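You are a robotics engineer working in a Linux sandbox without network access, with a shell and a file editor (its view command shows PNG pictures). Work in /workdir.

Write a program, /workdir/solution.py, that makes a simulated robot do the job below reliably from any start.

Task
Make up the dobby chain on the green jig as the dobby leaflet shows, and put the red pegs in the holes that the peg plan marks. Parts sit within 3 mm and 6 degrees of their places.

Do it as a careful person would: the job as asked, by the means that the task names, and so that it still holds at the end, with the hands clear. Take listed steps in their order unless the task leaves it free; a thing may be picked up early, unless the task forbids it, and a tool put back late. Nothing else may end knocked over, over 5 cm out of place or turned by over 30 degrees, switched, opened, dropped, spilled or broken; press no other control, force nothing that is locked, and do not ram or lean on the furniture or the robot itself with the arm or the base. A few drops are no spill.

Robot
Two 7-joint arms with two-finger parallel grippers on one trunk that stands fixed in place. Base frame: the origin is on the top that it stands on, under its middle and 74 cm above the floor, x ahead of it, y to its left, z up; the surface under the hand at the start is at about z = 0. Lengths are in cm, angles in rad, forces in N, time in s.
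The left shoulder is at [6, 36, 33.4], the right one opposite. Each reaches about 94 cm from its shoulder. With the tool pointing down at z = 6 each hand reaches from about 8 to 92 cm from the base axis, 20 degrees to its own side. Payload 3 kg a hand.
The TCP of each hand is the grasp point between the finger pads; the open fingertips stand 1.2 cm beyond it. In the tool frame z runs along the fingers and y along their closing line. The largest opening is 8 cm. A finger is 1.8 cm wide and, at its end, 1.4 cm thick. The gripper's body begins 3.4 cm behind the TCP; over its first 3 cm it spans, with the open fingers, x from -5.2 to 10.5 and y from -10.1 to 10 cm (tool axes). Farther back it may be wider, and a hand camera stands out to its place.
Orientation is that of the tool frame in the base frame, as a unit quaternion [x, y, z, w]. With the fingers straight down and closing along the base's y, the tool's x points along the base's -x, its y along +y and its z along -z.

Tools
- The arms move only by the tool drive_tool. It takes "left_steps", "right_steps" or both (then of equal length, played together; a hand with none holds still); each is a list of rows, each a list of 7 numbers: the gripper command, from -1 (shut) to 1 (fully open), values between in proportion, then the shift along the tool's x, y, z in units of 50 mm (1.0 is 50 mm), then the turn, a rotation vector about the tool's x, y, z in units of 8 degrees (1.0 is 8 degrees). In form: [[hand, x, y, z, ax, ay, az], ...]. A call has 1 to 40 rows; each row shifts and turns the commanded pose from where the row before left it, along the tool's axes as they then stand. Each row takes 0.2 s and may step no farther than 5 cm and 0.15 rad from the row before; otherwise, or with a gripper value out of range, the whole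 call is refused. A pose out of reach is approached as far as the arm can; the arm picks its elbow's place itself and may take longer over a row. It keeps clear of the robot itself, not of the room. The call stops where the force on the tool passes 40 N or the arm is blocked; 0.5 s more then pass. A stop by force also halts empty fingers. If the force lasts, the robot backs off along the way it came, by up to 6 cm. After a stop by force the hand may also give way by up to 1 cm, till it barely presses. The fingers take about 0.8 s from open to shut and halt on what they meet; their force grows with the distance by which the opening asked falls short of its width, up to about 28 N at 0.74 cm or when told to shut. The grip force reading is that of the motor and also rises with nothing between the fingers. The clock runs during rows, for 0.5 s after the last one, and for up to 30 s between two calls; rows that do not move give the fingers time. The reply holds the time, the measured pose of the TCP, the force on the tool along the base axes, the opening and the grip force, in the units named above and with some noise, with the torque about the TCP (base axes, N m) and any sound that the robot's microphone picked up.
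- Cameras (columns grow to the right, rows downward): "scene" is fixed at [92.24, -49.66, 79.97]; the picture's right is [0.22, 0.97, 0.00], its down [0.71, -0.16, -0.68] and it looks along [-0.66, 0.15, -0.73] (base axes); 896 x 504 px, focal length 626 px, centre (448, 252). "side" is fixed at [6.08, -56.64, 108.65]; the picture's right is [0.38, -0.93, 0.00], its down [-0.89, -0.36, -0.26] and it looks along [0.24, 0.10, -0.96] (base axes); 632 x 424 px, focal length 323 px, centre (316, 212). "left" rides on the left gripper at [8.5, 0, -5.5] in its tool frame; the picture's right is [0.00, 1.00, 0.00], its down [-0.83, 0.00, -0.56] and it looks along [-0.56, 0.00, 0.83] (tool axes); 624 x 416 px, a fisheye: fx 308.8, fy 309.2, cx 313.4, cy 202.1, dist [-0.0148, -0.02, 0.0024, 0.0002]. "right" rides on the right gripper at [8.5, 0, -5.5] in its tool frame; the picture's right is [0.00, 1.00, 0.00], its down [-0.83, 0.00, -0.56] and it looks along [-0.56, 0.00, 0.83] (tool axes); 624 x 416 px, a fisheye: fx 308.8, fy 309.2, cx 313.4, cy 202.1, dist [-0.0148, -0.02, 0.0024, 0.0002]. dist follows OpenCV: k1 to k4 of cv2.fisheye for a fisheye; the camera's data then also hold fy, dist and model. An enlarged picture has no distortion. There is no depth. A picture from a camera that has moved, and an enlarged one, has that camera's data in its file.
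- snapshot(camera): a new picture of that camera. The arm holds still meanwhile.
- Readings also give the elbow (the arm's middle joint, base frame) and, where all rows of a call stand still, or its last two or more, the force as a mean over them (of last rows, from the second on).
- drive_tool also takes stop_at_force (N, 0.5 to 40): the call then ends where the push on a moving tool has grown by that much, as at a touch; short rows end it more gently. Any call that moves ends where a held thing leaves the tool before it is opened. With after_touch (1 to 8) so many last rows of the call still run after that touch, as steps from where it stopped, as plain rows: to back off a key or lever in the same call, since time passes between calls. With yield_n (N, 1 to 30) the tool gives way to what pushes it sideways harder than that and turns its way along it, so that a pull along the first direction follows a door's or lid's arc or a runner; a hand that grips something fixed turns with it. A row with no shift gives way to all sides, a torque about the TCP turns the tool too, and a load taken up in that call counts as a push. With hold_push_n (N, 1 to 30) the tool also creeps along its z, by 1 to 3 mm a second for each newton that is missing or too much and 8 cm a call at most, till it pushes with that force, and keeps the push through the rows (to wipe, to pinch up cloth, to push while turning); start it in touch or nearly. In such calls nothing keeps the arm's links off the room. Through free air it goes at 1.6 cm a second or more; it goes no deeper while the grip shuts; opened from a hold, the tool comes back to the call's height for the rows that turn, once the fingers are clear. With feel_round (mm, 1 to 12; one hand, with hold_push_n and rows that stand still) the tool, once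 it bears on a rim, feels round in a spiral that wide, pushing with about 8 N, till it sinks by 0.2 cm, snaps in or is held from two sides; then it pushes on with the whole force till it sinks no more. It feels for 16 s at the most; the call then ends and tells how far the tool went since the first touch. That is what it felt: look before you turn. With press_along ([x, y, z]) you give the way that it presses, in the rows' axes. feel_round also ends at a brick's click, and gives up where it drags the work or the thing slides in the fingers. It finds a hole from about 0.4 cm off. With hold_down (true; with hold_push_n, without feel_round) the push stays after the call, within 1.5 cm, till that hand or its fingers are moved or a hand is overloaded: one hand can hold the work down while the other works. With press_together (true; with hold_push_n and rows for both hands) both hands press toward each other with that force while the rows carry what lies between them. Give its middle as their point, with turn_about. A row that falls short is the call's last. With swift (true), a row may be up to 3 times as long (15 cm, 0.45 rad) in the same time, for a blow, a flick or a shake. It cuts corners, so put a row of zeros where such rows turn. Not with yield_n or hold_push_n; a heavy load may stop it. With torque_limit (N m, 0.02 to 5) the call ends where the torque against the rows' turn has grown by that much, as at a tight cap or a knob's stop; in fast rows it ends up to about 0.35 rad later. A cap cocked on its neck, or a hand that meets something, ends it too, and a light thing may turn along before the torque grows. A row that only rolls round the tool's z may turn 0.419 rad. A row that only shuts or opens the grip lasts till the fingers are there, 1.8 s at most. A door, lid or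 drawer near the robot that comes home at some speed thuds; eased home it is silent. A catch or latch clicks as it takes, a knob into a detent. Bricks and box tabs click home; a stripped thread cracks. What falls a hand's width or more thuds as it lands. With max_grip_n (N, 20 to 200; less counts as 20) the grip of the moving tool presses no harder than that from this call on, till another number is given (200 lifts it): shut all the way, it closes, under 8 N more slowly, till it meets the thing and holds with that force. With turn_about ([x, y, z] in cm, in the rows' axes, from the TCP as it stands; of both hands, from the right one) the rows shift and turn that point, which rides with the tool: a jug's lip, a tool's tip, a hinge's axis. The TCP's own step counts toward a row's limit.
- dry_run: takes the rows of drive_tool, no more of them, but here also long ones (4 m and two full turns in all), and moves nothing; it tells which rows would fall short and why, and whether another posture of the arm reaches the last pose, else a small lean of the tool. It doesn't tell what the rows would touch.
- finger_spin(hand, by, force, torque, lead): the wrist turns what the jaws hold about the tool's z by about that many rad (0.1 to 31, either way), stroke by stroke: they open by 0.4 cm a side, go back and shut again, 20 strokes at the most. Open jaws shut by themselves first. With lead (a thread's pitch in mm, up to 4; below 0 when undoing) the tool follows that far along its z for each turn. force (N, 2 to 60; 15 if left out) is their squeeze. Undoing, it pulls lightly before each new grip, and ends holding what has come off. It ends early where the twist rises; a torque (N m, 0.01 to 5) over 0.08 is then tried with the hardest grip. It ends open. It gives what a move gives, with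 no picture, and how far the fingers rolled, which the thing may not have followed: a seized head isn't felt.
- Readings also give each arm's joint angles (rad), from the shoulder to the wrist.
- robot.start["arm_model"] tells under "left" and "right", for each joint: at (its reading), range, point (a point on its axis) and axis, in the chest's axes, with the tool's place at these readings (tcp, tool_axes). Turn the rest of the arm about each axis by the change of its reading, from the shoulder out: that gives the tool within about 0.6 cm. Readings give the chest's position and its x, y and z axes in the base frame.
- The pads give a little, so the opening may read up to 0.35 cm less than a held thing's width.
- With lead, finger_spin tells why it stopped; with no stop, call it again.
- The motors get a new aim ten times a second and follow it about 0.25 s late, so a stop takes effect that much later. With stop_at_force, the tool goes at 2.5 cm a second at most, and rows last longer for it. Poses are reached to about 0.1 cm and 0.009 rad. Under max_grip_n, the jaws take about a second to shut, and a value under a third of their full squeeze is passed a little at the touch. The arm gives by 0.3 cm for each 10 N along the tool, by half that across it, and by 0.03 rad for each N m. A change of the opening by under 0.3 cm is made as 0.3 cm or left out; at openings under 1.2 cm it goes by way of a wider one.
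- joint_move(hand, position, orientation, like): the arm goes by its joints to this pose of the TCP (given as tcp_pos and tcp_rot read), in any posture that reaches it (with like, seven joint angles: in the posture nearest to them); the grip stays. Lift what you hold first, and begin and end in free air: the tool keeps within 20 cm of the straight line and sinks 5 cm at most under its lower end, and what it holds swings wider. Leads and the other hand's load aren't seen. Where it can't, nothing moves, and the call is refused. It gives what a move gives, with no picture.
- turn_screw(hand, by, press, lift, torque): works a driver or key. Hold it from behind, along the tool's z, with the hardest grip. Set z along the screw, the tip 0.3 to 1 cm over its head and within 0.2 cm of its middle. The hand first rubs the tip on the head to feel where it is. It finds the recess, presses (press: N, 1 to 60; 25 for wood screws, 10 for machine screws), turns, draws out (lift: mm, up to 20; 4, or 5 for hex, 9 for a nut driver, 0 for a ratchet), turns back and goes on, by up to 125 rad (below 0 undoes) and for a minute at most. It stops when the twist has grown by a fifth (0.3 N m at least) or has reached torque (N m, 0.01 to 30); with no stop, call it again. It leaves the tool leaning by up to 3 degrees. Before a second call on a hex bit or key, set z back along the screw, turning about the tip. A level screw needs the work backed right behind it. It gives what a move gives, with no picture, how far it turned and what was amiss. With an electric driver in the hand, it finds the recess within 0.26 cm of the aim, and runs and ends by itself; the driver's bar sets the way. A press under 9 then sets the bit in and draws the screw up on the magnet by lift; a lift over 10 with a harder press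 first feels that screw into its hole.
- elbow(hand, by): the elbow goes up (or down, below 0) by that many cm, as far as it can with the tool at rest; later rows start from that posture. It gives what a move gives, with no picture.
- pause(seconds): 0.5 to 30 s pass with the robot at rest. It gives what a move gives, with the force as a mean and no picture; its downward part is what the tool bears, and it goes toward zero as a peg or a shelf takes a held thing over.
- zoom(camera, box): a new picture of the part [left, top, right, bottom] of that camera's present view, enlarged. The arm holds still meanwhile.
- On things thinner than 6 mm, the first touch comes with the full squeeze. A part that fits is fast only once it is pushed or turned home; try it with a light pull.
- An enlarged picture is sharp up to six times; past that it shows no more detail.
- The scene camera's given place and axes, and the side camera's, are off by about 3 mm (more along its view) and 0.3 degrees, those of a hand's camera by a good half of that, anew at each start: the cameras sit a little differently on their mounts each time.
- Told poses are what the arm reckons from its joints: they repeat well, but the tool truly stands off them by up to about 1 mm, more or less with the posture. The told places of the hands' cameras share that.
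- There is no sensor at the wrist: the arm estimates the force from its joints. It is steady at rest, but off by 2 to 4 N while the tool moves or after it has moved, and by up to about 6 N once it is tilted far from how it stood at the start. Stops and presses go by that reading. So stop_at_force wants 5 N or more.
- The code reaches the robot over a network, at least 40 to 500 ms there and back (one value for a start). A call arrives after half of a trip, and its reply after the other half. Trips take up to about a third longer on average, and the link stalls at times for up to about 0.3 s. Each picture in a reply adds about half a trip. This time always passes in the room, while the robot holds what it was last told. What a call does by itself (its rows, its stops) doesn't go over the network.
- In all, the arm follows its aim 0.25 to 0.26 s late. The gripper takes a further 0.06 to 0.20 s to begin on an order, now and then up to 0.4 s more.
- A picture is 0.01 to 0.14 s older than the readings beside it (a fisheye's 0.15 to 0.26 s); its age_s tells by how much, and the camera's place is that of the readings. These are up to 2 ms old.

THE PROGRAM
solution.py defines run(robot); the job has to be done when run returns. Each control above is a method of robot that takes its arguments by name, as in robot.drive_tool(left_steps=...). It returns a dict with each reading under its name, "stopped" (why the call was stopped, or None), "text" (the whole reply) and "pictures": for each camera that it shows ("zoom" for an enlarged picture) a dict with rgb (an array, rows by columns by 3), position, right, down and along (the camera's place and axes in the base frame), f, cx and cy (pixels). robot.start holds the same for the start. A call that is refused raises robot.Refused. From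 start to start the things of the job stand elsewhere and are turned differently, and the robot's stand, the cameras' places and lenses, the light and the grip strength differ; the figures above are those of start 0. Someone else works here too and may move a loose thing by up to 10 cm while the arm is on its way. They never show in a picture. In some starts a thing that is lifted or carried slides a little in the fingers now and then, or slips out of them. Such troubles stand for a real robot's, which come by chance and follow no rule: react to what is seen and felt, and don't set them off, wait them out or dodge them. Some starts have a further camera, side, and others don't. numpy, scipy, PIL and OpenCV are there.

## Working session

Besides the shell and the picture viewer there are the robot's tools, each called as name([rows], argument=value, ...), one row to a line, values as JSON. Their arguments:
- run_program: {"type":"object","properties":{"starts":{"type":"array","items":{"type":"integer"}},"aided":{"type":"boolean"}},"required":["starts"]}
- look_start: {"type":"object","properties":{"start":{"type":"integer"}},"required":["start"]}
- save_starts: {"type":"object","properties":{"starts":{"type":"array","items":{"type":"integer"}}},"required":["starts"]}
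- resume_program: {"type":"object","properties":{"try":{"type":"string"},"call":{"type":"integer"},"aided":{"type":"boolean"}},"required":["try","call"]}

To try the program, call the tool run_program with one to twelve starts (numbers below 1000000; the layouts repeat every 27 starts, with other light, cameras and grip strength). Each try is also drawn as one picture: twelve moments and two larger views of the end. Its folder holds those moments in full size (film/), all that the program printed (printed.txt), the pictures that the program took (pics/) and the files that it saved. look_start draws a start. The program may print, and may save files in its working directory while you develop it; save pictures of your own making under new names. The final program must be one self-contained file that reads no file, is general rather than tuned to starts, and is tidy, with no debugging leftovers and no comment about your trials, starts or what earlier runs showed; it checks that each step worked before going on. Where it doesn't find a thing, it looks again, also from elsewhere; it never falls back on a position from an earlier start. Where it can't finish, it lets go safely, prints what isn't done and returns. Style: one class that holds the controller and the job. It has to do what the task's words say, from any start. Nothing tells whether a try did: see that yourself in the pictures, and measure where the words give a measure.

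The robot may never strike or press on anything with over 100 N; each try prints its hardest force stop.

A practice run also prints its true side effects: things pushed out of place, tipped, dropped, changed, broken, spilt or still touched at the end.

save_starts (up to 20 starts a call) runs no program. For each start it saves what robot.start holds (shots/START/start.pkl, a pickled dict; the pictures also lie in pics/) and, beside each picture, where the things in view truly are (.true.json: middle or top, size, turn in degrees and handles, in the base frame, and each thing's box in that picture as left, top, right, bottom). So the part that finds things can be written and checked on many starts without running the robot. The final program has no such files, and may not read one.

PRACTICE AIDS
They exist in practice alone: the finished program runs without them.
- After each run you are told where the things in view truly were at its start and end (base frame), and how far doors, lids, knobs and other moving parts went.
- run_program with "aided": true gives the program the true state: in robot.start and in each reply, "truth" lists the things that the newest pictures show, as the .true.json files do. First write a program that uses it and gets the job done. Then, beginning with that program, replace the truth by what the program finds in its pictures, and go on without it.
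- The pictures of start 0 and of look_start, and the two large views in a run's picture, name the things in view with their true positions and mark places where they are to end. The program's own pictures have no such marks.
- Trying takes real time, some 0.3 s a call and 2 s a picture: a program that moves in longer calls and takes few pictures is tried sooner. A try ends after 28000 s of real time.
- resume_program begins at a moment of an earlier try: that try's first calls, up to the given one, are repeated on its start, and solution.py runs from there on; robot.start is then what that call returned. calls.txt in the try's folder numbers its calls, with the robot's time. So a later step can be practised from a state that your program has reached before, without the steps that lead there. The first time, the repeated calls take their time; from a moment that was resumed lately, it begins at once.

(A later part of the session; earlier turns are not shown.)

```bash
cd /workdir; mkdir -p dev; cat > dev/lst.py <<'E'
import pickle, json, glob, sys
for s in range(30):
    st=pickle.load(open(f'shots/{s}/start.pkl','rb'))
    th={}
    for f in glob.glob(f'shots/{s}/pics/*.true.json'):
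        for t in json.load(open(f))['things']:
            th[(t['name'],tuple(t['centre']))]=t
    print('==',s,list(st['pictures']),st['left_tcp_pos'],st['right_tcp_pos'],st['pictures']['scene']['position'],st['pictures']['scene']['f'], st['pictures']['scene']['rgb'].shape, st['chest position'])
    for n in sorted(set(k[0] for k in th)):
        print('  ',n,len([1 for k in th if k[0]==n]),' '.join(f"({t['centre'][0]},{t['centre'][1]},{t['centre'][2]}|{t['yaw']:.0f},{t['tilt']})" for k,t in th.items() if k[0]==n))
E
python3 dev/lst.py
```

```text
== 0 ['scene', 'right', 'left', 'side'] [55.37, -7.91, 33.29] [6.95, -78.02, 24.37] [ 92.24 -49.66  79.97] 625.9 (504, 896, 3) [0.01, 0.02, 33.42]
   brass link 6 (19.9,-67.0,1.1|-160,0) (20.1,-42.8,1.1|-33,0) (46.6,-66.7,1.1|80,0) (17.7,-51.8,1.1|53,0) (14.9,-64.7,1.1|-19,0) (28.3,-77.2,1.1|118,0)
   dobby lag 4 (30.5,-15.0,0.9|3,0) (29.1,-8.2,0.9|3,0) (37.7,-3.0,0.9|0,0) (19.4,4.1,0.9|10,0)
   dobby peg 6 (26.5,-48.4,1.8|-122,0) (18.4,-32.4,0.6|94,90) (43.8,-45.4,1.8|15,0) (48.0,-42.0,1.8|132,0) (48.1,-76.0,1.8|-118,0) (26.9,-82.0,1.8|27,0)
== 1 ['scene', 'right', 'left', 'side'] [60.21, 35.53, 28.48] [58.6, -22.72, 33.06] [ 43.57 -68.47  75.62] 531.1 (504, 896, 3) [-0.0, 0.02, 33.38]
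   brass link 6 (19.8,-2.4,0.6|32,90) (27.0,-37.1,1.1|-58,0) (30.9,-32.5,1.1|-94,0) (31.5,-7.4,0.6|29,90) (50.9,-24.3,1.1|-41,0) (51.0,-4.8,1.1|179,0)
   dobby lag 4 (28.5,24.2,0.9|10,0) (32.4,31.6,0.9|6,0) (33.5,37.2,0.9|0,0) (23.6,43.2,0.9|-175,0)
   dobby peg 6 (41.7,-7.8,0.6|-4,90) (44.3,1.0,1.8|-56,0) (15.1,6.9,1.8|131,0) (8.4,-8.8,1.8|136,0) (16.4,-5.6,1.8|104,0) (47.1,4.7,1.8|-4,0)
== 2 ['scene', 'right', 'left', 'side'] [55.87, 15.37, 33.38] [46.99, -38.32, 35.06] [ 44.06  95.65 105.13] 692.4 (504, 896, 3) [0.0, -0.0, 33.38]
   brass link 6 (36.8,-42.0,1.1|138,0) (49.7,-19.1,1.1|1,0) (31.1,-34.7,1.1|148,0) (6.7,-13.2,1.1|-36,0) (26.0,-39.8,1.1|-21,0) (43.5,-7.4,1.1|65,0)
   dobby lag 4 (34.3,24.9,0.9|0,0) (33.3,29.9,0.9|0,0) (35.8,34.6,0.9|-2,0) (22.6,43.3,0.9|-171,0)
   dobby peg 6 (12.1,-23.0,1.8|84,0) (9.8,2.4,1.8|73,0) (21.4,13.1,1.8|-164,0) (25.2,-34.2,1.8|26,0) (20.5,-8.6,1.8|140,0) (48.6,1.0,1.8|-43,0)
== 3 ['scene', 'right', 'left', 'side'] [52.5, 19.6, 28.69] [57.95, -30.65, 30.56] [41.15 79.67 79.15] 489.3 (504, 896, 3) [-0.0, 0.01, 33.4]
   brass link 6 (24.0,-34.8,1.1|-106,0) (13.0,-13.3,1.1|16,0) (30.7,-31.8,1.1|-173,0) (40.1,0.5,1.1|-83,0) (42.6,-31.3,1.1|48,0) (45.1,4.3,1.1|176,0)
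   dobby lag 4 (27.5,29.4,0.9|167,0) (31.2,36.4,0.9|1,0) (32.5,41.4,0.9|-3,0) (26.3,48.4,0.9|0,0)
   dobby peg 6 (34.2,-15.6,0.6|-78,90) (43.2,20.7,1.8|-147,0) (32.6,-3.9,1.8|19,0) (10.3,-20.4,1.8|-2,0) (40.9,15.1,0.6|85,90) (16.3,11.1,1.8|-14,0)
== 4 ['scene', 'right', 'left', 'side'] [52.77, -4.1, 35.37] [6.89, -77.91, 31.31] [  43.36 -112.93   74.08] 573.4 (504, 896, 3) [-0.01, 0.02, 33.41]
   brass link 6 (24.9,-76.5,1.1|-173,0) (13.8,-54.1,1.1|86,0) (37.0,-75.6,1.1|-114,0) (18.6,-44.6,1.1|-154,0) (46.5,-74.0,1.1|137,0) (37.1,-49.0,1.1|92,180)
   dobby lag 4 (47.2,-34.9,0.9|98,0) (39.8,-12.3,0.9|23,0) (33.5,-2.8,0.9|0,0) (10.9,-11.2,0.9|177,0)
   dobby peg 6 (13.7,-66.4,1.8|50,0) (25.4,-48.7,1.8|-92,0) (17.0,-22.9,1.8|76,0) (20.5,-24.2,1.8|-105,0) (46.4,-62.7,1.8|-48,0) (30.5,-73.9,1.8|-123,0)
== 5 ['scene', 'right', 'left', 'side'] [50.48, 44.31, 25.96] [56.03, -5.84, 33.17] [ 54.42 -47.98  85.64] 561.7 (504, 896, 3) [-0.01, 0.02, 33.4]
   brass link 6 (9.7,1.2,1.1|0,0) (25.6,-31.8,1.1|-87,0) (44.3,8.0,1.1|-158,0) (48.5,-10.0,1.1|150,0) (46.5,-2.3,1.1|129,0) (18.4,-2.4,1.1|144,0)
   dobby lag 4 (36.4,27.6,0.9|-16,0) (29.8,36.6,0.9|-8,0) (33.0,42.5,0.9|1,0) (24.8,47.8,0.9|-5,0)
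   dobby peg 6 (39.6,-1.3,1.8|40,0) (5.9,-6.2,1.8|88,0) (26.4,-1.4,1.8|159,0) (5.1,-12.1,1.8|-94,0) (15.1,4.7,1.8|104,0) (12.4,-18.7,1.8|-6,0)
== 6 ['scene', 'right', 'left', 'side'] [62.69, 23.19, 25.11] [54.55, -31.62, 28.62] [26.44 77.85 77.46] 586.7 (504, 896, 3) [-0.0, 0.0, 33.38]
   brass link 6 (39.3,-7.7,0.6|-52,90) (35.3,-21.3,1.1|80,0) (41.1,-33.3,1.1|-92,0) (15.8,3.0,1.1|40,0) (31.0,-39.2,1.1|26,0) (44.9,-0.2,1.1|160,0)
   dobby lag 4 (37.1,24.9,0.9|8,0) (31.9,31.9,0.9|-1,0) (30.7,38.5,0.9|-3,0) (39.9,44.4,0.9|4,0)
   dobby peg 6 (43.7,-6.5,1.8|-9,0) (49.7,-24.7,1.8|64,0) (34.3,-7.1,2.1|-144,0) (23.6,-34.7,1.8|-10,0) (35.0,-38.8,1.8|-58,0) (16.9,-6.2,1.8|-141,0)
== 7 ['scene', 'right', 'left', 'side'] [44.69, 33.72, 32.58] [58.57, -7.94, 30.71] [ 64.73 -99.31  88.75] 692.4 (504, 896, 3) [-0.01, 0.02, 33.39]
   brass link 6 (16.0,0.3,1.1|127,0) (47.8,-9.5,1.1|16,0) (37.8,-39.4,1.1|-92,0) (52.9,-34.2,1.1|-7,0) (41.5,-7.4,1.1|145,0) (29.2,-37.0,1.1|128,0)
   dobby lag 4 (33.9,25.0,0.9|-1,0) (38.6,31.4,0.9|5,0) (33.5,37.2,0.9|0,0) (26.1,43.3,0.9|9,0)
   dobby peg 6 (13.3,-8.7,1.8|55,0) (49.6,-22.1,1.8|-96,0) (43.7,8.5,1.8|-40,0) (30.9,-8.1,1.8|153,0) (12.7,-25.3,0.6|-33,90) (18.8,-20.8,1.8|-24,0)
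== 8 ['scene', 'right', 'left', 'side'] [55.32, 9.06, 27.08] [44.15, -31.5, 27.56] [24.96 79.7  82.05] 617.8 (504, 896, 3) [0.02, 0.01, 33.41]
   brass link 6 (40.1,-36.7,1.1|-55,0) (16.7,6.0,1.1|-168,0) (43.0,-21.6,1.1|85,0) (13.0,-10.4,1.1|24,0) (12.0,-23.4,1.1|-166,0) (33.5,-37.3,1.1|98,0)
   dobby lag 4 (35.8,25.1,0.9|1,0) (35.3,32.1,0.9|1,0) (36.2,36.9,0.9|-1,0) (36.9,45.7,0.9|5,0)
   dobby peg 6 (18.8,14.8,0.6|-92,90) (17.0,-18.4,1.8|57,0) (45.0,-1.1,0.6|83,90) (46.1,7.2,1.8|137,0) (50.0,1.7,1.8|5,0) (14.9,-28.5,1.8|-140,0)
== 9 ['scene', 'right', 'left', 'side'] [58.4, -5.71, 32.63] [6.89, -77.97, 35.35] [101.34 -66.95  71.64] 570.8 (504, 896, 3) [-0.01, -0.02, 33.42]
   brass link 6 (46.1,-40.4,1.1|-19,0) (49.8,-68.8,1.1|-9,0) (31.8,-75.3,1.1|7,0) (33.5,-49.4,1.1|54,180) (23.7,-59.6,1.1|88,180) (44.7,-46.7,1.1|127,0)
   dobby lag 4 (22.8,-16.3,0.9|20,0) (37.6,-7.2,0.9|0,0) (33.5,-2.8,0.9|0,0) (31.6,5.4,0.9|2,0)
   dobby peg 6 (13.6,-53.4,1.8|3,0) (13.9,-49.1,1.8|-36,0) (35.4,-79.9,1.8|-42,0) (28.5,-46.2,1.8|-23,0) (49.8,-43.8,1.8|6,0) (25.9,-76.1,1.8|128,0)
== 10 ['scene', 'right', 'left', 'side'] [45.77, 32.23, 31.01] [54.37, -13.2, 28.1] [ 25.47 113.63  86.18] 692.4 (504, 896, 3) [0.01, 0.01, 33.41]
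   brass link 6 (46.5,-3.6,1.1|110,0) (4.7,-19.3,1.1|157,0) (31.2,-33.8,1.1|-81,0) (52.8,-36.6,1.1|-160,0) (20.5,-0.1,1.1|136,0) (51.4,-22.7,1.1|-155,0)
   dobby lag 4 (37.9,26.4,0.9|4,0) (33.5,31.6,0.9|0,0) (30.8,38.4,0.9|-1,0) (36.5,43.3,0.9|0,0)
   dobby peg 6 (8.9,-7.5,1.8|55,0) (38.1,-34.5,1.8|-139,0) (48.3,12.3,1.8|8,0) (39.4,-43.2,1.8|-67,0) (13.7,0.7,1.8|-22,0) (13.7,13.0,1.8|-13,0)
== 11 ['scene', 'right', 'left', 'side'] [61.58, -8.94, 28.45] [6.87, -77.97, 35.27] [ 53.94 -99.42  99.04] 562.5 (504, 896, 3) [-0.0, -0.0, 33.41]
   brass link 6 (23.8,-57.2,1.1|-100,0) (45.1,-52.6,0.6|-36,90) (19.9,-56.1,1.1|-97,180) (36.8,-90.9,1.1|-95,0) (12.2,-71.5,1.1|164,0) (14.5,-80.2,1.1|102,0)
   dobby lag 4 (35.8,-23.7,0.9|5,0) (34.1,-18.1,0.9|2,0) (36.9,-12.5,0.9|-2,0) (34.2,-6.3,0.9|-177,0)
   dobby peg 6 (15.0,-49.6,1.8|158,0) (37.1,-57.0,1.8|-93,0) (18.8,-31.9,0.6|87,90) (16.7,-59.9,1.8|-165,0) (15.6,-65.3,1.8|-179,0) (35.8,-70.6,1.8|171,0)
== 12 ['scene', 'right', 'left', 'side'] [62.8, 24.19, 25.08] [57.91, -33.78, 30.81] [50.24 72.36 74.71] 489.7 (504, 896, 3) [-0.02, -0.01, 33.39]
   brass link 6 (5.0,-23.0,1.1|-73,0) (49.9,-33.9,1.1|8,0) (16.8,-29.3,1.1|-90,0) (32.6,-42.0,1.1|163,0) (8.2,-11.1,1.1|163,0) (10.5,-23.9,1.1|-139,0)
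   dobby lag 4 (32.3,20.9,0.9|-3,0) (33.5,26.6,0.9|2,0) (34.0,32.2,0.9|5,0) (35.2,39.5,0.9|-3,0)
   dobby peg 6 (48.6,-23.6,1.8|135,0) (36.8,-10.9,0.6|89,90) (18.2,-12.8,1.8|-158,0) (26.8,-12.5,0.6|-2,90) (44.3,-5.0,1.8|44,0) (45.0,-1.4,1.8|109,0)
== 13 ['scene', 'right', 'left', 'side'] [52.66, 12.87, 29.98] [50.31, -33.82, 26.0] [43.65 78.19 81.64] 494.6 (504, 896, 3) [-0.01, 0.02, 33.42]
   brass link 6 (15.0,-26.1,1.1|-139,0) (35.9,-21.2,1.1|-70,0) (11.4,-19.5,1.1|114,0) (48.9,-6.7,1.1|-40,0) (9.2,-14.0,1.1|-91,0) (46.7,-21.3,1.1|72,180)
   dobby lag 4 (20.6,25.0,0.9|17,0) (46.6,10.0,0.9|-102,0) (28.1,36.3,0.9|-11,0) (31.1,45.9,0.9|4,0)
   dobby peg 6 (24.2,-34.5,1.8|-142,0) (15.3,-10.9,1.8|-55,0) (32.9,-33.7,1.8|117,0) (16.5,2.2,1.8|-34,0) (25.9,-6.3,1.8|-6,0) (20.0,16.5,1.8|-6,0)
== 14 ['scene', 'right', 'left', 'side'] [55.15, -1.82, 29.74] [45.61, -51.77, 35.32] [103.21 -19.5  123.62] 692.4 (504, 896, 3) [0.01, 0.0, 33.41]
   brass link 6 (25.9,-46.8,1.1|89,0) (20.6,-8.7,1.1|30,0) (9.5,-21.1,1.1|-169,0) (51.9,-38.2,1.1|-180,0) (40.8,-45.4,1.1|42,0) (46.7,-9.1,1.1|-44,0)
   dobby lag 4 (37.2,14.9,0.9|-4,0) (22.2,21.5,0.9|-175,0) (34.8,27.6,0.9|0,0) (33.9,32.8,0.9|1,0)
   dobby peg 6 (46.6,-50.3,1.8|-137,0) (28.7,-43.3,1.8|17,0) (44.0,-2.9,1.8|160,0) (50.7,-23.0,1.8|-67,0) (20.8,-15.0,1.8|42,0) (42.1,-17.3,1.8|-90,0)
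== 15 ['scene', 'right', 'left', 'side'] [67.7, 13.45, 29.54] [52.75, -42.39, 33.03] [57.41 78.65 73.4 ] 483.9 (504, 896, 3) [-0.0, 0.0, 33.38]
   brass link 6 (35.3,-32.9,0.6|-160,90) (8.7,-8.2,1.1|2,0) (30.1,-37.2,1.1|-136,0) (31.8,-7.5,0.9|-17,108) (16.2,-5.5,1.1|83,0) (51.0,-20.6,1.1|-137,0)
   dobby lag 4 (16.3,19.8,0.9|30,0) (39.3,24.4,0.9|-14,0) (33.0,32.7,0.9|-8,0) (38.6,45.0,0.9|-172,0)
   dobby peg 6 (40.0,-37.5,1.8|-145,0) (18.1,9.6,1.8|39,0) (21.1,5.4,1.8|-60,0) (48.5,-7.4,1.8|155,0) (44.5,17.3,1.8|154,0) (51.7,-1.4,1.8|-162,0)
== 16 ['scene', 'right', 'left', 'side'] [55.18, -9.5, 34.44] [6.91, -78.0, 25.4] [   2.1  -123.12   69.52] 558.7 (504, 896, 3) [0.01, -0.0, 33.42]
   brass link 6 (13.2,-63.7,1.1|-27,0) (27.3,-71.9,1.1|86,0) (31.7,-77.4,1.1|159,0) (37.6,-81.5,1.1|41,0) (48.6,-77.3,1.1|-115,0) (4.3,-60.0,1.1|104,0)
   dobby lag 4 (23.4,-17.2,0.9|22,0) (32.9,-7.4,0.9|3,0) (30.6,-2.3,0.9|-1,0) (39.3,3.0,0.9|6,0)
   dobby peg 6 (12.6,-72.6,1.8|-48,0) (4.7,-53.7,1.8|26,0) (37.7,-47.9,1.8|-164,0) (46.6,-37.8,1.8|51,0) (49.0,-42.9,1.8|-159,0) (18.7,-49.0,1.8|93,0)
== 17 ['scene', 'right', 'left', 'side'] [50.37, 11.4, 34.46] [40.47, -33.18, 31.24] [ 15.41 -86.91  74.83] 599.3 (504, 896, 3) [0.0, 0.0, 33.38]
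   brass link 6 (12.0,-14.8,1.1|-39,0) (26.7,-45.3,1.1|-152,0) (38.4,-42.1,0.6|-47,90) (43.8,-46.2,1.1|179,0) (41.1,-16.7,1.1|-96,0) (50.6,-48.1,1.1|-72,0)
   dobby lag 4 (28.2,12.8,0.9|6,0) (38.1,20.0,0.9|-174,0) (38.3,26.6,0.9|1,0) (31.3,35.7,0.9|0,0)
   dobby peg 6 (45.0,7.2,1.8|-156,0) (44.6,-4.6,1.8|-170,0) (13.2,-0.6,1.8|-129,0) (20.7,-1.5,1.8|42,0) (43.7,-10.2,1.8|159,0) (20.3,-18.9,1.8|-177,0)
== 18 ['scene', 'right', 'left', 'side'] [50.89, -9.32, 34.43] [32.6, -48.92, 33.04] [ 73.87 -63.86  96.23] 494.4 (504, 896, 3) [-0.0, -0.0, 33.41]
   brass link 6 (47.4,-54.7,1.1|-132,0) (45.5,-29.6,1.1|-107,0) (50.3,-66.8,1.1|95,0) (20.8,-30.9,1.1|171,0) (34.0,-68.5,1.1|14,0) (4.1,-50.8,1.1|154,0)
   dobby lag 4 (20.4,-6.0,0.9|175,0) (34.7,0.0,0.9|5,0) (16.1,6.2,0.9|-2,0) (42.5,9.4,0.9|6,0)
   dobby peg 6 (37.2,-36.4,1.8|-34,0) (17.3,-32.0,0.6|113,90) (49.3,-35.2,1.8|-119,0) (21.1,-24.9,1.8|27,0) (46.5,-21.1,0.6|-94,90) (24.6,-67.1,1.8|-111,0)
== 19 ['scene', 'right', 'left', 'side'] [63.79, 27.29, 29.75] [58.9, -22.55, 32.8] [-10.56   0.94  88.67] 390.5 (504, 896, 3) [-0.01, 0.01, 33.4]
   brass link 6 (15.3,2.9,1.1|-68,0) (34.3,-7.7,1.1|96,0) (43.8,-28.4,1.1|10,0) (44.5,-34.1,1.1|62,0) (12.9,-18.4,1.1|-163,0) (23.4,-34.7,1.1|-21,0)
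   dobby lag 4 (26.5,24.3,0.9|7,0) (29.9,32.0,0.9|-1,0) (34.2,37.7,0.9|0,0) (30.3,45.1,0.9|-173,0)
   dobby peg 6 (43.1,3.4,1.8|-69,0) (7.8,-3.8,1.8|-108,0) (32.5,-36.1,1.8|43,0) (10.2,-7.7,1.8|53,0) (39.0,-2.0,1.8|-180,0) (14.1,-1.6,1.8|151,0)
== 20 ['scene', 'right', 'left', 'side'] [52.94, 0.71, 27.9] [48.75, -46.2, 26.21] [15.85 79.71 79.42] 564.6 (504, 896, 3) [-0.0, 0.0, 33.39]
   brass link 6 (33.8,-43.0,1.1|-147,0) (48.8,5.8,1.1|106,0) (19.0,-15.5,1.1|150,0) (47.9,-16.5,1.1|-150,0) (37.0,-37.5,1.1|141,0) (31.8,-35.3,1.1|9,0)
   dobby lag 4 (18.5,22.0,0.9|0,0) (33.6,28.8,0.9|9,0) (30.0,36.7,0.9|-10,0) (38.7,45.7,0.9|-1,0)
   dobby peg 6 (18.1,-33.8,0.6|-86,90) (45.2,-7.0,1.8|-77,0) (47.1,-10.4,1.8|19,0) (47.6,-23.9,1.8|45,0) (18.2,-26.0,1.8|-63,0) (44.3,7.8,1.8|91,0)
== 21 ['scene', 'right', 'left', 'side'] [57.07, 20.42, 33.22] [58.81, -23.87, 32.49] [29.81 71.65 82.28] 498.8 (504, 896, 3) [-0.02, 0.01, 33.39]
   brass link 6 (44.0,-35.4,1.1|9,0) (28.6,-38.0,1.1|-149,0) (9.2,-7.9,1.1|-56,0) (28.4,-8.9,1.1|73,180) (44.4,-7.1,1.1|-66,180) (40.8,-26.9,2.0|-87,0)
   dobby lag 4 (17.2,22.4,0.9|1,0) (40.0,30.7,0.9|1,0) (33.7,37.3,0.9|6,0) (30.3,43.8,0.9|6,0)
   dobby peg 6 (6.0,-3.9,1.8|9,0) (21.2,15.5,1.8|-41,0) (49.6,14.6,1.8|88,0) (20.8,-32.0,1.8|-118,0) (24.0,-6.3,1.8|-68,0) (31.5,-33.1,1.8|-1,0)
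== 22 ['scene', 'right', 'left', 'side'] [56.36, 27.87, 29.64] [58.01, -30.23, 28.24] [ 86.52 -12.34  89.04] 571.2 (504, 896, 3) [-0.0, -0.02, 33.41]
   brass link 6 (9.7,-0.7,1.1|-33,0) (11.8,-10.8,1.1|-31,0) (45.1,-32.5,1.1|11,0) (28.9,-37.9,1.1|-129,0) (16.8,-7.2,1.1|-10,0) (46.2,-22.5,1.1|138,0)
   dobby lag 4 (14.2,17.9,0.9|49,0) (40.2,29.4,0.9|10,0) (27.4,37.6,0.9|0,0) (35.5,44.3,0.9|-2,0)
   dobby peg 6 (27.9,-8.3,1.8|-116,0) (14.0,3.1,1.8|-176,0) (14.2,-0.1,1.8|31,0) (47.4,-0.2,1.8|135,0) (50.3,-3.6,1.8|16,0) (19.4,-31.5,1.8|131,0)
== 23 ['scene', 'right', 'left', 'side'] [55.51, 25.56, 27.98] [49.31, -20.41, 29.39] [ 34.55 -63.26  92.27] 520.9 (504, 896, 3) [-0.01, 0.02, 33.39]
   brass link 6 (15.0,0.9,1.1|-162,0) (14.5,-10.4,1.1|-92,0) (15.3,-25.5,1.1|161,0) (33.0,-44.1,1.1|-5,0) (47.0,-30.3,1.1|112,180) (47.8,-7.8,1.1|159,0)
   dobby lag 4 (38.7,20.6,0.9|6,0) (33.4,26.5,0.9|2,0) (37.7,32.6,0.9|-4,0) (32.8,40.4,0.9|5,0)
   dobby peg 6 (47.4,-13.5,1.8|-70,0) (43.3,-10.8,1.8|85,0) (16.6,-7.0,1.8|-13,0) (37.6,-42.7,1.8|-160,0) (39.6,16.8,0.6|178,90) (45.1,-0.9,1.8|133,0)
== 24 ['scene', 'right', 'left', 'side'] [55.25, 8.93, 25.3] [43.62, -35.34, 33.83] [ 95.38 -29.65  75.68] 600.4 (504, 896, 3) [0.01, 0.01, 33.4]
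   brass link 6 (47.7,-2.6,1.1|-87,0) (25.5,-38.1,1.1|-177,0) (16.4,-3.9,1.1|107,0) (17.0,-12.3,1.1|32,0) (37.6,-42.4,1.1|44,0) (17.2,-20.4,1.1|-154,0)
   dobby lag 4 (20.6,24.6,0.9|-170,0) (32.8,31.6,0.9|-5,0) (31.7,38.1,0.9|0,0) (29.4,43.8,0.9|-6,0)
   dobby peg 6 (21.1,9.1,1.8|-52,0) (18.4,16.2,0.6|95,90) (32.6,-35.2,1.8|144,0) (19.1,12.9,1.8|105,0) (47.0,12.9,1.8|30,0) (43.9,4.4,1.8|47,0)
== 25 ['scene', 'right', 'left', 'side'] [51.87, 32.3, 30.26] [64.29, -22.66, 24.77] [ 41.77 -73.96  72.58] 550.8 (504, 896, 3) [0.01, -0.02, 33.39]
   brass link 6 (19.2,4.3,1.1|60,0) (9.5,-0.9,1.1|-146,0) (17.9,-27.1,1.1|-149,0) (51.5,-31.0,1.1|-79,0) (42.2,-20.5,0.6|-115,90) (21.1,-36.5,1.1|-58,0)
   dobby lag 4 (32.8,24.3,0.9|-1,0) (27.4,29.7,0.9|1,0) (35.6,36.9,0.9|4,0) (39.4,44.7,0.9|-9,0)
   dobby peg 6 (36.5,-36.9,1.8|-142,0) (11.4,3.6,1.8|170,0) (44.8,2.7,1.8|-171,0) (15.8,-5.1,1.8|-22,0) (14.7,11.5,1.8|-171,0) (10.0,-7.8,1.8|-115,0)
== 26 ['scene', 'right', 'left', 'side'] [47.38, 21.97, 35.01] [55.08, -22.66, 31.1] [17.42 69.28 88.7 ] 597.7 (504, 896, 3) [0.0, 0.01, 33.39]
   brass link 6 (39.9,-7.7,1.1|-57,0) (45.3,-24.2,1.1|-99,180) (15.7,-11.5,1.1|-150,0) (47.5,-31.1,1.1|92,0) (21.2,-33.8,1.1|-172,0) (55.6,-36.8,1.1|44,0)
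   dobby lag 4 (31.3,25.0,0.9|3,0) (36.0,31.7,0.9|5,0) (33.1,38.3,0.9|0,0) (35.4,44.4,0.9|-4,0)
   dobby peg 6 (10.6,2.7,1.8|-179,0) (42.7,-33.6,1.8|135,0) (46.1,12.1,0.6|86,90) (50.0,-20.6,1.8|59,0) (13.9,-3.1,1.8|-11,0) (21.5,-7.0,1.8|-110,0)
== 27 ['scene', 'right', 'left', 'side'] [55.82, -4.29, 30.64] [6.89, -77.99, 33.37] [ 83.88 -34.21  89.35] 625.9 (504, 896, 3) [0.01, 0.01, 33.4]
   brass link 6 (19.9,-67.0,1.1|-160,0) (20.1,-42.8,1.1|-33,0) (46.6,-66.7,1.1|80,0) (17.7,-51.8,1.1|53,0) (14.9,-64.7,1.1|-19,0) (28.3,-77.2,1.1|118,0)
   dobby lag 4 (30.5,-15.0,0.9|3,0) (29.1,-8.2,0.9|3,0) (37.7,-3.0,0.9|0,0) (19.4,4.1,0.9|10,0)
   dobby peg 6 (26.5,-48.4,1.8|-122,0) (18.4,-32.4,0.6|94,90) (43.8,-45.4,1.8|15,0) (48.0,-42.0,1.8|132,0) (48.1,-76.0,1.8|-118,0) (26.9,-82.0,1.8|27,0)
== 28 ['scene', 'right', 'left', 'side'] [47.49, 28.46, 34.56] [48.34, -23.45, 29.5] [ 30.18 -73.36  68.44] 528.6 (504, 896, 3) [-0.0, 0.0, 33.41]
   brass link 6 (19.8,-2.4,0.6|32,90) (27.0,-37.1,1.1|-58,0) (30.9,-32.5,1.1|-94,0) (31.5,-7.4,0.6|29,90) (50.9,-24.3,1.1|-41,0) (51.0,-4.8,1.1|179,0)
   dobby lag 4 (28.5,24.2,0.9|10,0) (32.4,31.6,0.9|6,0) (33.5,37.2,0.9|0,0) (23.6,43.2,0.9|-175,0)
   dobby peg 6 (41.7,-7.8,0.6|-4,90) (44.3,1.0,1.8|-56,0) (15.1,6.9,1.8|131,0) (8.4,-8.8,1.8|136,0) (16.4,-5.6,1.8|104,0) (47.1,4.7,1.8|-4,0)
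== 29 ['scene', 'right', 'left', 'side'] [58.66, 14.8, 31.24] [50.04, -29.53, 26.32] [-9.57 -0.47 89.44] 399.5 (504, 896, 3) [-0.01, 0.02, 33.41]
   brass link 6 (36.8,-42.0,1.1|138,0) (49.7,-19.1,1.1|1,0) (31.1,-34.7,1.1|148,0) (6.7,-13.2,1.1|-36,0) (26.0,-39.8,1.1|-21,0) (43.5,-7.4,1.1|65,0)
   dobby lag 4 (34.3,24.9,0.9|0,0) (33.3,29.9,0.9|0,0) (35.8,34.6,0.9|-2,0) (22.6,43.3,0.9|-171,0)
   dobby peg 6 (12.1,-23.0,1.8|84,0) (9.8,2.4,1.8|73,0) (21.4,13.1,1.8|-164,0) (25.2,-34.2,1.8|26,0) (20.5,-8.6,1.8|140,0) (48.6,1.0,1.8|-43,0)
```

```bash
cd /workdir; cat > dev/base.py <<'E'
import numpy as np, cv2, pickle
from scipy.spatial.transform import Rotation as Rot
def rotm(q): return Rot.from_quat(q).as_matrix()
def down(yaw=0.0, pitch=0.0):
    # tool down, turned by yaw about base z; pitch about tool y
    R=np.diag([-1.,1,-1])
    return Rot.from_euler('z',yaw,degrees=True).as_matrix()@R@Rot.from_euler('y',pitch,degrees=True).as_matrix()
class B:
    def __init__(s,robot):
        s.r=robot; s.st=robot.start; s.g={'left':1,'right':1}
    def pose(s,h):
        return np.array(s.st[h+'_tcp_pos']), rotm(s.st[h+'_tcp_rot'])
    def rows(s,h,p,R,g,step=4.5,rs=0.13):
        p0,R0=s.pose(h)
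        rv=Rot.from_matrix(R0.T@R).as_rotvec()
        n=int(max(1,np.ceil(np.linalg.norm(p-p0)/step),np.ceil(np.linalg.norm(rv)/rs)))
        rows=[];Rc=R0
        for i in range(n):
            d=Rc.T@(p-p0)/n/5
            rows.append([g,*d,*(rv/n/np.radians(8))])
            Rc=Rc@Rot.from_rotvec(rv/n).as_matrix()
        return [[float(x) for x in r] for r in rows]
    def go(s,h,p,R=None,g=None,step=4.5,**kw):
        if R is None: R=s.pose(h)[1]
        if g is not None: s.g[h]=g
        rows=s.rows(h,np.array(p,float),R,s.g[h],step)
        for i in range(0,len(rows),40):
            s.st=s.r.drive_tool(**{h+'_steps':rows[i:i+40]},**kw)
        print(h,'->',p,'got',s.st[h+'_tcp_pos'],s.st['stopped'],s.st[h+'_contact_force'],s.st[h+'_width'],s.st['time'])
        return s.st
E
cat dev/base.py > solution.py; cat >> solution.py <<'E'
def run(robot):
    b=B(robot)
    print(robot.start.keys())
    r=robot.zoom(camera='side',box=[160,40,340,160]); print(r['text']); print(r['pictures'].keys()); print({k:(v if k!='rgb' else v.shape) for k,v in r['pictures']['zoom'].items()})
    b.go('left',[45,35,35],down(0))
    print(b.st['text'], b.st['pictures'].keys())
    b.go('right',[35,-22,30],down(0))
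    b.go('right',[32,10,28],down(0,-15))
    r=robot.snapshot(camera='right'); print(r['text'], r['pictures'].keys())
    r=robot.zoom(camera='side',box=[160,40,340,160])
    b.go('right',[42,10,30],down(0,-15))
    r=robot.snapshot(camera='right')
    r=robot.zoom(camera='right',box=[156,60,468,268])
    b.go('right',[42,-22,30],down(0,-15))
    r=robot.snapshot(camera='right')
    r=robot.zoom(camera='right',box=[156,60,468,268])
E
```

```text
(no output)
```

run_program(starts=[1], aided=true)

```text
start 1: the program ran to its end; ended at 11 s after 12 calls; force stops 0; side effects: none; picture: runs/004_start1/film.png
truly, at the start (base frame, cm): dobby lag middle [28.5, 24.2, 0.9], turned 10.0 degrees; dobby lag middle [32.4, 31.6, 0.9], turned 6.0 degrees; dobby lag middle [33.5, 37.2, 0.9], turned 0.0 degrees; dobby lag middle [23.6, 43.2, 0.9], turned -175.0 degrees; brass link middle [19.8, -2.4, 0.6], turned 32.0 degrees; brass link middle [27.0, -37.1, 1.1], turned -58.0 degrees; brass link middle [30.9, -32.5, 1.1], turned -94.0 degrees; brass link middle [31.5, -7.4, 0.6], turned 29.0 degrees; brass link middle [50.9, -24.3, 1.1], turned -41.0 degrees; brass link middle [51.0, -4.8, 1.1], turned 179.0 degrees; dobby peg middle [41.7, -7.8, 0.6], turned -4.0 degrees; dobby peg middle [44.3, 1.0, 1.8], turned -56.0 degrees; dobby peg middle [15.1, 6.9, 1.8], turned 131.0 degrees; dobby peg middle [8.4, -8.8, 1.8], turned 136.0 degrees; dobby peg middle [16.4, -5.6, 1.8], turned 104.0 degrees; dobby peg middle [47.1, 4.7, 1.8], turned -4.0 degrees
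truly, at the end (base frame, cm): dobby lag middle [28.5, 24.2, 0.9], turned 10.0 degrees; dobby lag middle [32.4, 31.6, 0.9], turned 6.0 degrees; dobby lag middle [33.5, 37.2, 0.9], turned 0.0 degrees; dobby lag middle [23.6, 43.2, 0.9], turned -175.0 degrees; brass link middle [19.8, -2.4, 0.6], turned 32.0 degrees; brass link middle [27.0, -37.1, 1.1], turned -58.0 degrees; brass link middle [30.9, -32.5, 1.1], turned -94.0 degrees; brass link middle [31.5, -7.4, 0.6], turned 29.0 degrees; brass link middle [50.9, -24.3, 1.1], turned -41.0 degrees; brass link middle [51.0, -4.8, 1.1], turned 179.0 degrees; dobby peg middle [41.7, -7.8, 0.6], turned -4.0 degrees; dobby peg middle [44.3, 1.0, 1.8], turned -56.0 degrees; dobby peg middle [15.1, 6.9, 1.8], turned 131.0 degrees; dobby peg middle [8.4, -8.8, 1.8], turned 136.0 degrees; dobby peg middle [16.4, -5.6, 1.8], turned 104.0 degrees; dobby peg middle [47.1, 4.7, 1.8], turned -4.0 degrees
dict_keys(['stopped', 'text', 'time', 'left_tcp_pos', 'left_tcp_rot', 'left_contact_force', 'left_wrist_torque', 'left_width', 'left_grasp_force', 'left_joint angles', 'left_elbow', 'right_tcp_pos', 'right_tcp_rot', 'right_contact_force', 'right_wrist_torque', 'right_width', 'right_grasp_force', 'right_joint angles', 'right_elbow', 'chest position', 'chest axes', 'truth', 'pictures', 'arm_model'])
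3.51 times; it has an f, cx and cy of its own
dict_keys(['zoom'])
{'position': array([-16.93,  -0.79, 139.92]), 'right': array([ 0.0694, -0.9976,  0.    ]), 'down': array([-0.9352, -0.0651, -0.3481]), 'along': array([ 0.3472,  0.0242, -0.9375]), 'f': 2045.1, 'cx': 547.7, 'cy': 605.2, 'age_s': 0.043, 'rgb': (424, 632, 3)}
left -> [45, 35, 35] got [44.97, 35.02, 34.99] None [2.0, 0.3, 0.1] 8.0 2.4
time: 2.4
left_tcp_pos: [44.97, 35.02, 34.99]
left_tcp_rot: [0.0, 1.0, 0.0, 0.0]
left_contact_force: [2.0, 0.3, 0.1]
left_wrist_torque: [0.14, 0.18, -0.05]
left_width: 8.0
left_grasp_force: 0.1
left_joint angles: [-0.012, -0.501, 0.035, 2.525, 0.017, 1.117, 0.009]
left_elbow: [-2.02, 35.61, 65.12]
right_tcp_pos: [58.59, -22.69, 33.06]
right_tcp_rot: [0.0, 1.0, 0.0, 0.001]
right_contact_force: [-0.9, -0.3, -1.2]
right_wrist_torque: [0.05, -0.14, -0.01]
right_width: 8.0
right_grasp_force: 0.2
right_joint angles: [0.168, -0.014, 0.08, 2.089, 0.002, 1.065, 0.246]
right_elbow: [13.6, -34.09, 65.1]
left joints allow a turn about the tool's z of: [4.538, -2.967]
chest position: [-0.0, 0.02, 33.38]
chest axes: [[1.0, 0.0, 0.0], [0.0, 1.0, 0.0], [0.0, 0.0, 1.0]] dict_keys([])
right -> [35, -22, 30] got [35.02, -21.98, 29.97] None [1.9, 0.2, -1.1] 8.0 4.2
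right -> [32, 10, 28] got [31.97, 10.09, 28.05] None [-1.1, -0.5, -0.2] 8.0 6.6
taken dict_keys(['right'])
right -> [42, 10, 30] got [42.03, 9.83, 29.93] None [-1.3, 0.5, 0.2] 8.0 8.2
right -> [42, -22, 30] got [41.95, -21.94, 30.17] None [0.1, 1.6, -0.1] 8.0 10.8
```

```bash
cd /workdir; ls -R runs/004_start1; cat runs/004_start1/calls.txt
```

```text
runs/004_start1:
calls.txt
film
film.png
pics
printed.txt
solution.py

runs/004_start1/film:
00_0s.png
01_0s.png
02_0s.png
03_7s.png
04_7s.png
05_7s.png
06_7s.png
07_7s.png
08_7s.png
09_11s.png
10_11s.png
11_11s.png

runs/004_start1/pics:
000_left.json
000_left.png
000_right.json
000_right.png
000_scene.json
000_scene.png
000_side.json
000_side.png
001_zoom.json
001_zoom.png
006_right.json
006_right.png
007_zoom.json
007_zoom.png
009_right.json
009_right.png
010_zoom.json
010_zoom.png
012_right.json
012_right.png
013_zoom.json
013_zoom.png
1 0.1 s zoom
2 2.4 s drive_tool
3 4.2 s drive_tool
4 6.6 s drive_tool
5 6.7 s snapshot
6 6.9 s zoom
7 8.2 s drive_tool
8 8.3 s snapshot
9 8.5 s zoom
10 10.8 s drive_tool
11 10.9 s snapshot
12 11.1 s zoom
```

View /workdir/runs/004_start1/film.png

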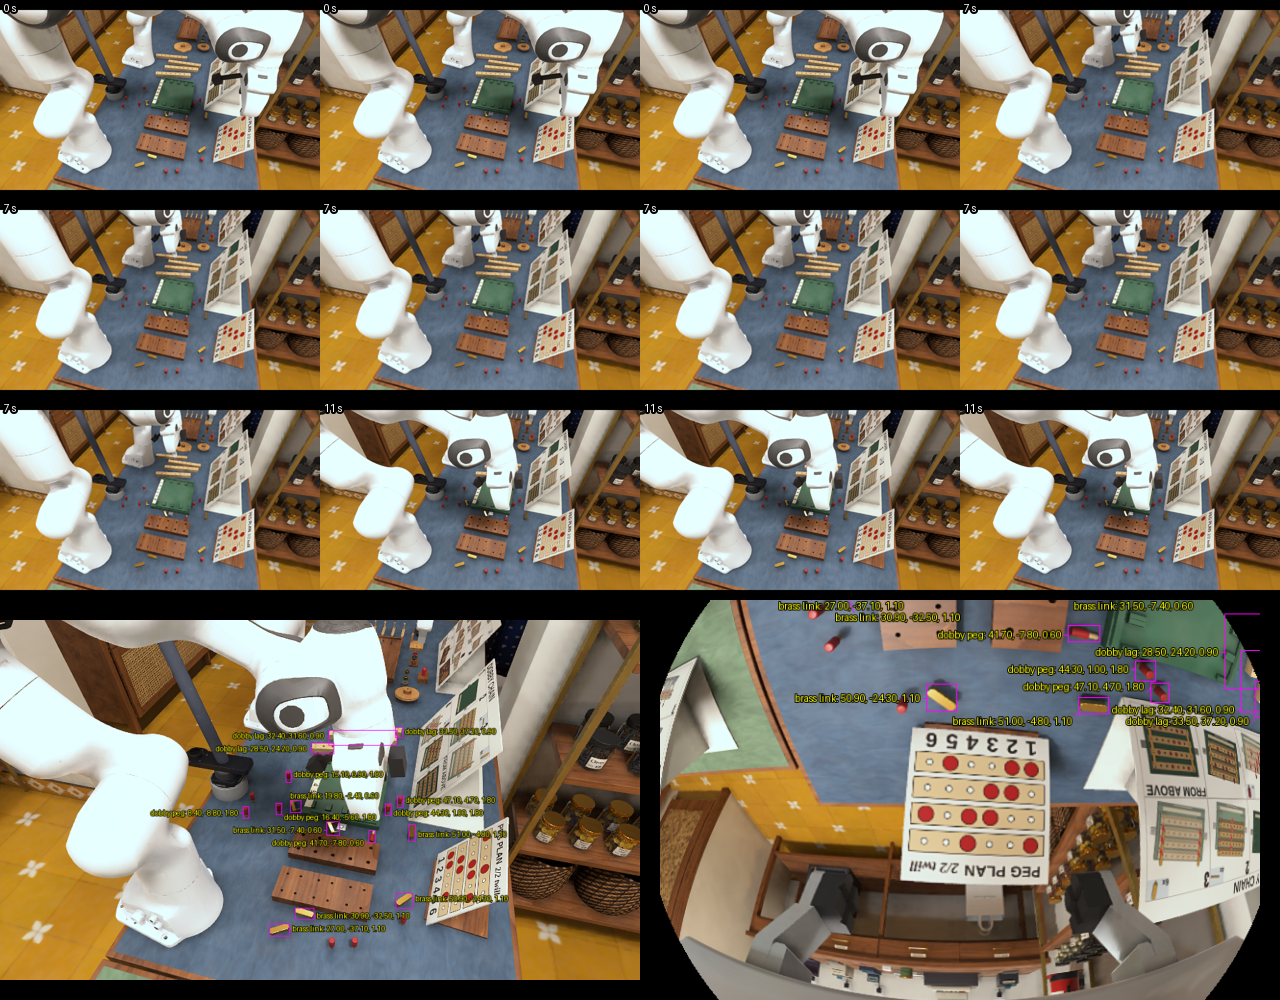

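```bash
cd /workdir; python3 -c "
import cv2, numpy as np
a=[cv2.imread(f'runs/004_start1/pics/{n}.png') for n in ['006_right','009_right','010_zoom','013_zoom']]
a=[cv2.rotate(x,cv2.ROTATE_180) for x in a]
cv2.imwrite('dev/v.png',np.vstack([np.hstack(a[:2]),np.hstack(a[2:])]))
"; cat runs/004_start1/pics/010_zoom.json; cat runs/004_start1/pics/009_right.json
```

```text
{"position": [32.35, 9.84, 33.07], "right": [0.0008, 1.0, 0.002], "down": [0.6523, -0.002, 0.7579], "along": [0.7579, 0.0007, -0.6523], "f": 510.3, "cx": 315.3, "cy": 392.9, "age_s": 0.219}{"position": [32.37, 9.84, 33.03], "right": [0.0009, 1.0, 0.0019], "down": [0.653, -0.002, 0.7573], "along": [0.7573, 0.0005, -0.653], "f": 308.8, "cx": 313.4, "cy": 202.1, "fy": 309.2, "dist": [-0.0148, -0.02, 0.0024, 0.0002], "model": "fisheye", "age_s": 0.218}
```

View /workdir/dev/v.png

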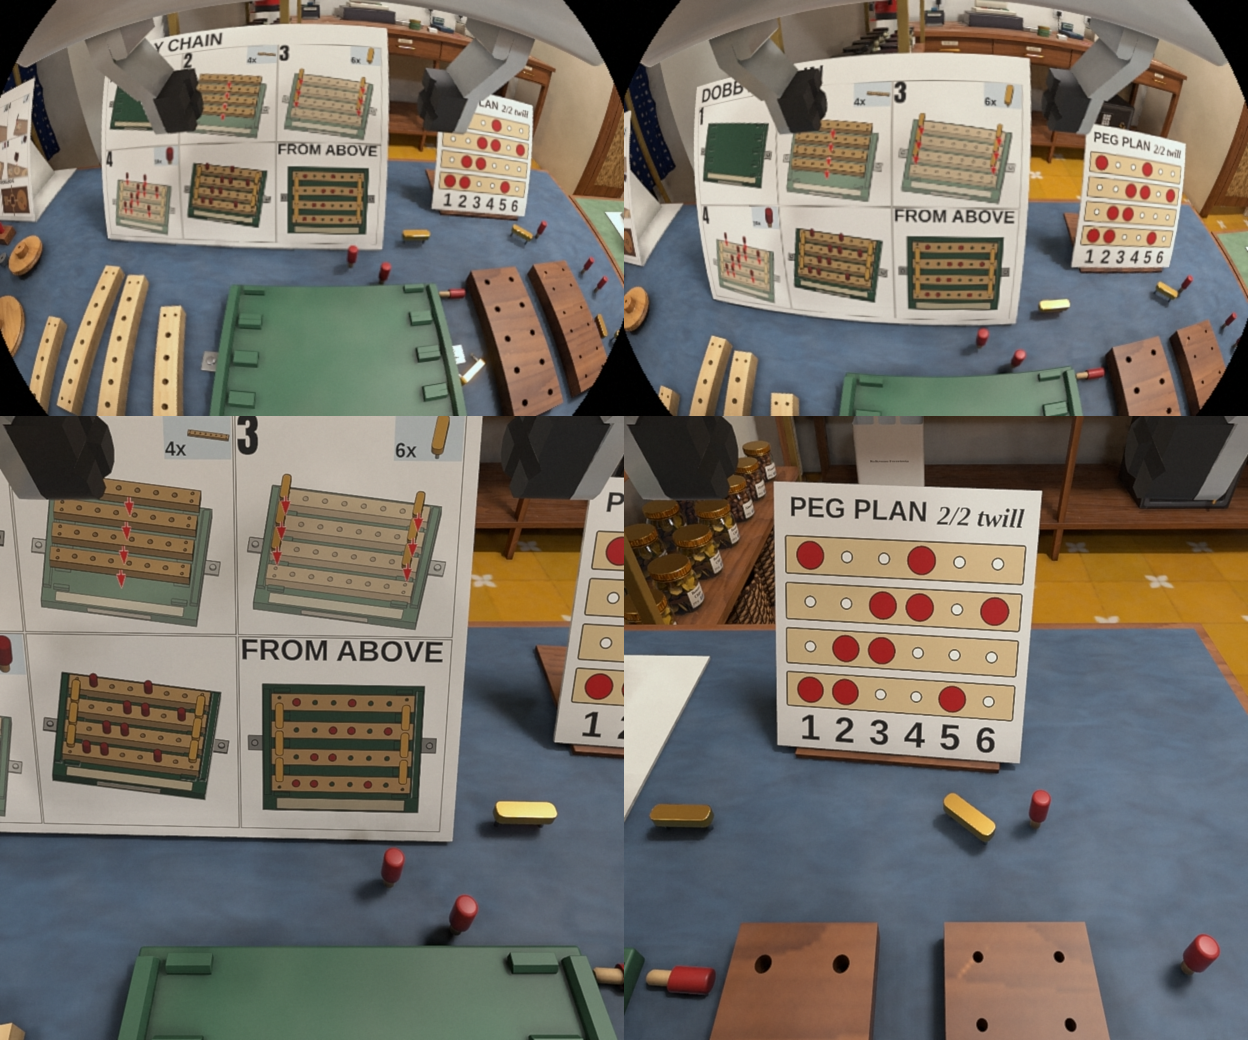

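```bash
cd /workdir; cat dev/base.py > solution.py; cat >> solution.py <<'E'
def run(robot):
    b=B(robot)
    b.go('left',[45,45,35],down(0))
    b.go('right',[35,-22,30],down(0))
    # leaflet
    for y in (28,17,6):
        b.go('right',[48,y,32],down(0,-15))
        robot.snapshot(camera='right')
        robot.zoom(camera='right',box=[200,140,430,293])
        robot.zoom(camera='right',box=[200,10,430,163])
    # camera straight down over the jig
    R=down(0,34)
    def cam(x,y,z): 
        b.go('right',np.array([x,y,z])-R@np.array([8.5,0,-5.5]),R)
        robot.snapshot(camera='right')
    b.go('right',[30,10,32],down(0))
    cam(31,10,28)
    robot.zoom(camera='right',box=[100,50,530,336])
    cam(31,30,28)
    robot.zoom(camera='right',box=[100,50,530,336])
    cam(31,-20,28)
    robot.zoom(camera='right',box=[100,50,530,336])
    cam(20,-2,20)
    robot.zoom(camera='right',box=[220,140,410,266])
    cam(38,-8,20)
    robot.zoom(camera='right',box=[190,100,430,260])
E
```

```text
(no output)
```

run_program(starts=[1], aided=true)

```text
start 1: the program ran to its end; ended at 27 s after 30 calls; force stops 1, the hardest at 40 N; side effects: none; picture: runs/005_start1/film.png
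truly, at the start (base frame, cm): dobby lag middle [28.5, 24.2, 0.9], turned 10.0 degrees; dobby lag middle [32.4, 31.6, 0.9], turned 6.0 degrees; dobby lag middle [33.5, 37.2, 0.9], turned 0.0 degrees; dobby lag middle [23.6, 43.2, 0.9], turned -175.0 degrees; brass link middle [19.8, -2.4, 0.6], turned 32.0 degrees; brass link middle [27.0, -37.1, 1.1], turned -58.0 degrees; brass link middle [30.9, -32.5, 1.1], turned -94.0 degrees; brass link middle [31.5, -7.4, 0.6], turned 29.0 degrees; brass link middle [50.9, -24.3, 1.1], turned -41.0 degrees; brass link middle [51.0, -4.8, 1.1], turned 179.0 degrees; dobby peg middle [41.7, -7.8, 0.6], turned -4.0 degrees; dobby peg middle [44.3, 1.0, 1.8], turned -56.0 degrees; dobby peg middle [15.1, 6.9, 1.8], turned 131.0 degrees; dobby peg middle [8.4, -8.8, 1.8], turned 136.0 degrees; dobby peg middle [16.4, -5.6, 1.8], turned 104.0 degrees; dobby peg middle [47.1, 4.7, 1.8], turned -4.0 degrees
truly, at the end (base frame, cm): dobby lag middle [28.5, 24.2, 0.9], turned 10.0 degrees; dobby lag middle [32.4, 31.6, 0.9], turned 6.0 degrees; dobby lag middle [33.5, 37.2, 0.9], turned 0.0 degrees; dobby lag middle [23.6, 43.2, 0.9], turned -175.0 degrees; brass link middle [19.8, -2.4, 0.6], turned 32.0 degrees; brass link middle [27.0, -37.1, 1.1], turned -58.0 degrees; brass link middle [30.9, -32.5, 1.1], turned -94.0 degrees; brass link middle [31.5, -7.4, 0.6], turned 29.0 degrees; brass link middle [50.9, -24.3, 1.1], turned -41.0 degrees; brass link middle [51.0, -4.8, 1.1], turned 179.0 degrees; dobby peg middle [41.7, -7.8, 0.6], turned -4.0 degrees; dobby peg middle [44.3, 1.0, 1.8], turned -56.0 degrees; dobby peg middle [15.1, 6.9, 1.8], turned 131.0 degrees; dobby peg middle [8.4, -8.8, 1.8], turned 136.0 degrees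; dobby peg middle [16.4, -5.6, 1.8], turned 104.0 degrees; dobby peg middle [47.1, 4.7, 1.8], turned -4.0 degrees
left -> [45, 45, 35] got [44.95, 44.97, 34.96] None [2.0, 0.0, 0.2] 8.0 1.6
right -> [35, -22, 30] got [35.01, -22.02, 30.02] None [-0.2, 0.8, -0.9] 8.0 4.2
right -> [48, 28, 32] got [47.09, 24.42, 31.76] stopped in row 12 (right hand): the force on the tool passed its limit at 40 N (the readings are from after the stop) (hand on the other arm); the commanded pose is now the measured one [-0.3, 0.0, 0.0] 8.0 7.3
right -> [48, 17, 32] got [48.0, 16.88, 31.96] None [0.2, 1.0, 0.2] 8.0 9.0
right -> [48, 6, 32] got [48.02, 6.0, 32.06] None [0.0, 1.3, -0.2] 8.0 10.8
right -> [30, 10, 32] got [29.94, 10.08, 32.07] None [1.1, -0.3, -0.5] 8.0 13.2
right -> [34.9712584  10.         18.68715367] got [34.95, 9.98, 18.69] None [0.1, -0.5, -1.9] 8.0 15.6
right -> [34.9712584  30.         18.68715367] got [34.9, 29.92, 18.57] None [-0.6, -1.2, -1.7] 8.0 17.6
right -> [ 34.9712584  -20.          18.68715367] got [34.81, -19.96, 18.45] None [-1.4, 0.2, -0.8] 8.0 21.2
right -> [23.9712584  -2.         10.68715367] got [23.94, -2.01, 10.67] None [-0.8, -1.3, -1.7] 8.0 23.9
right -> [41.9712584  -8.         10.68715367] got [41.95, -7.9, 10.61] None [0.2, -0.9, -1.6] 8.0 26.7
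```

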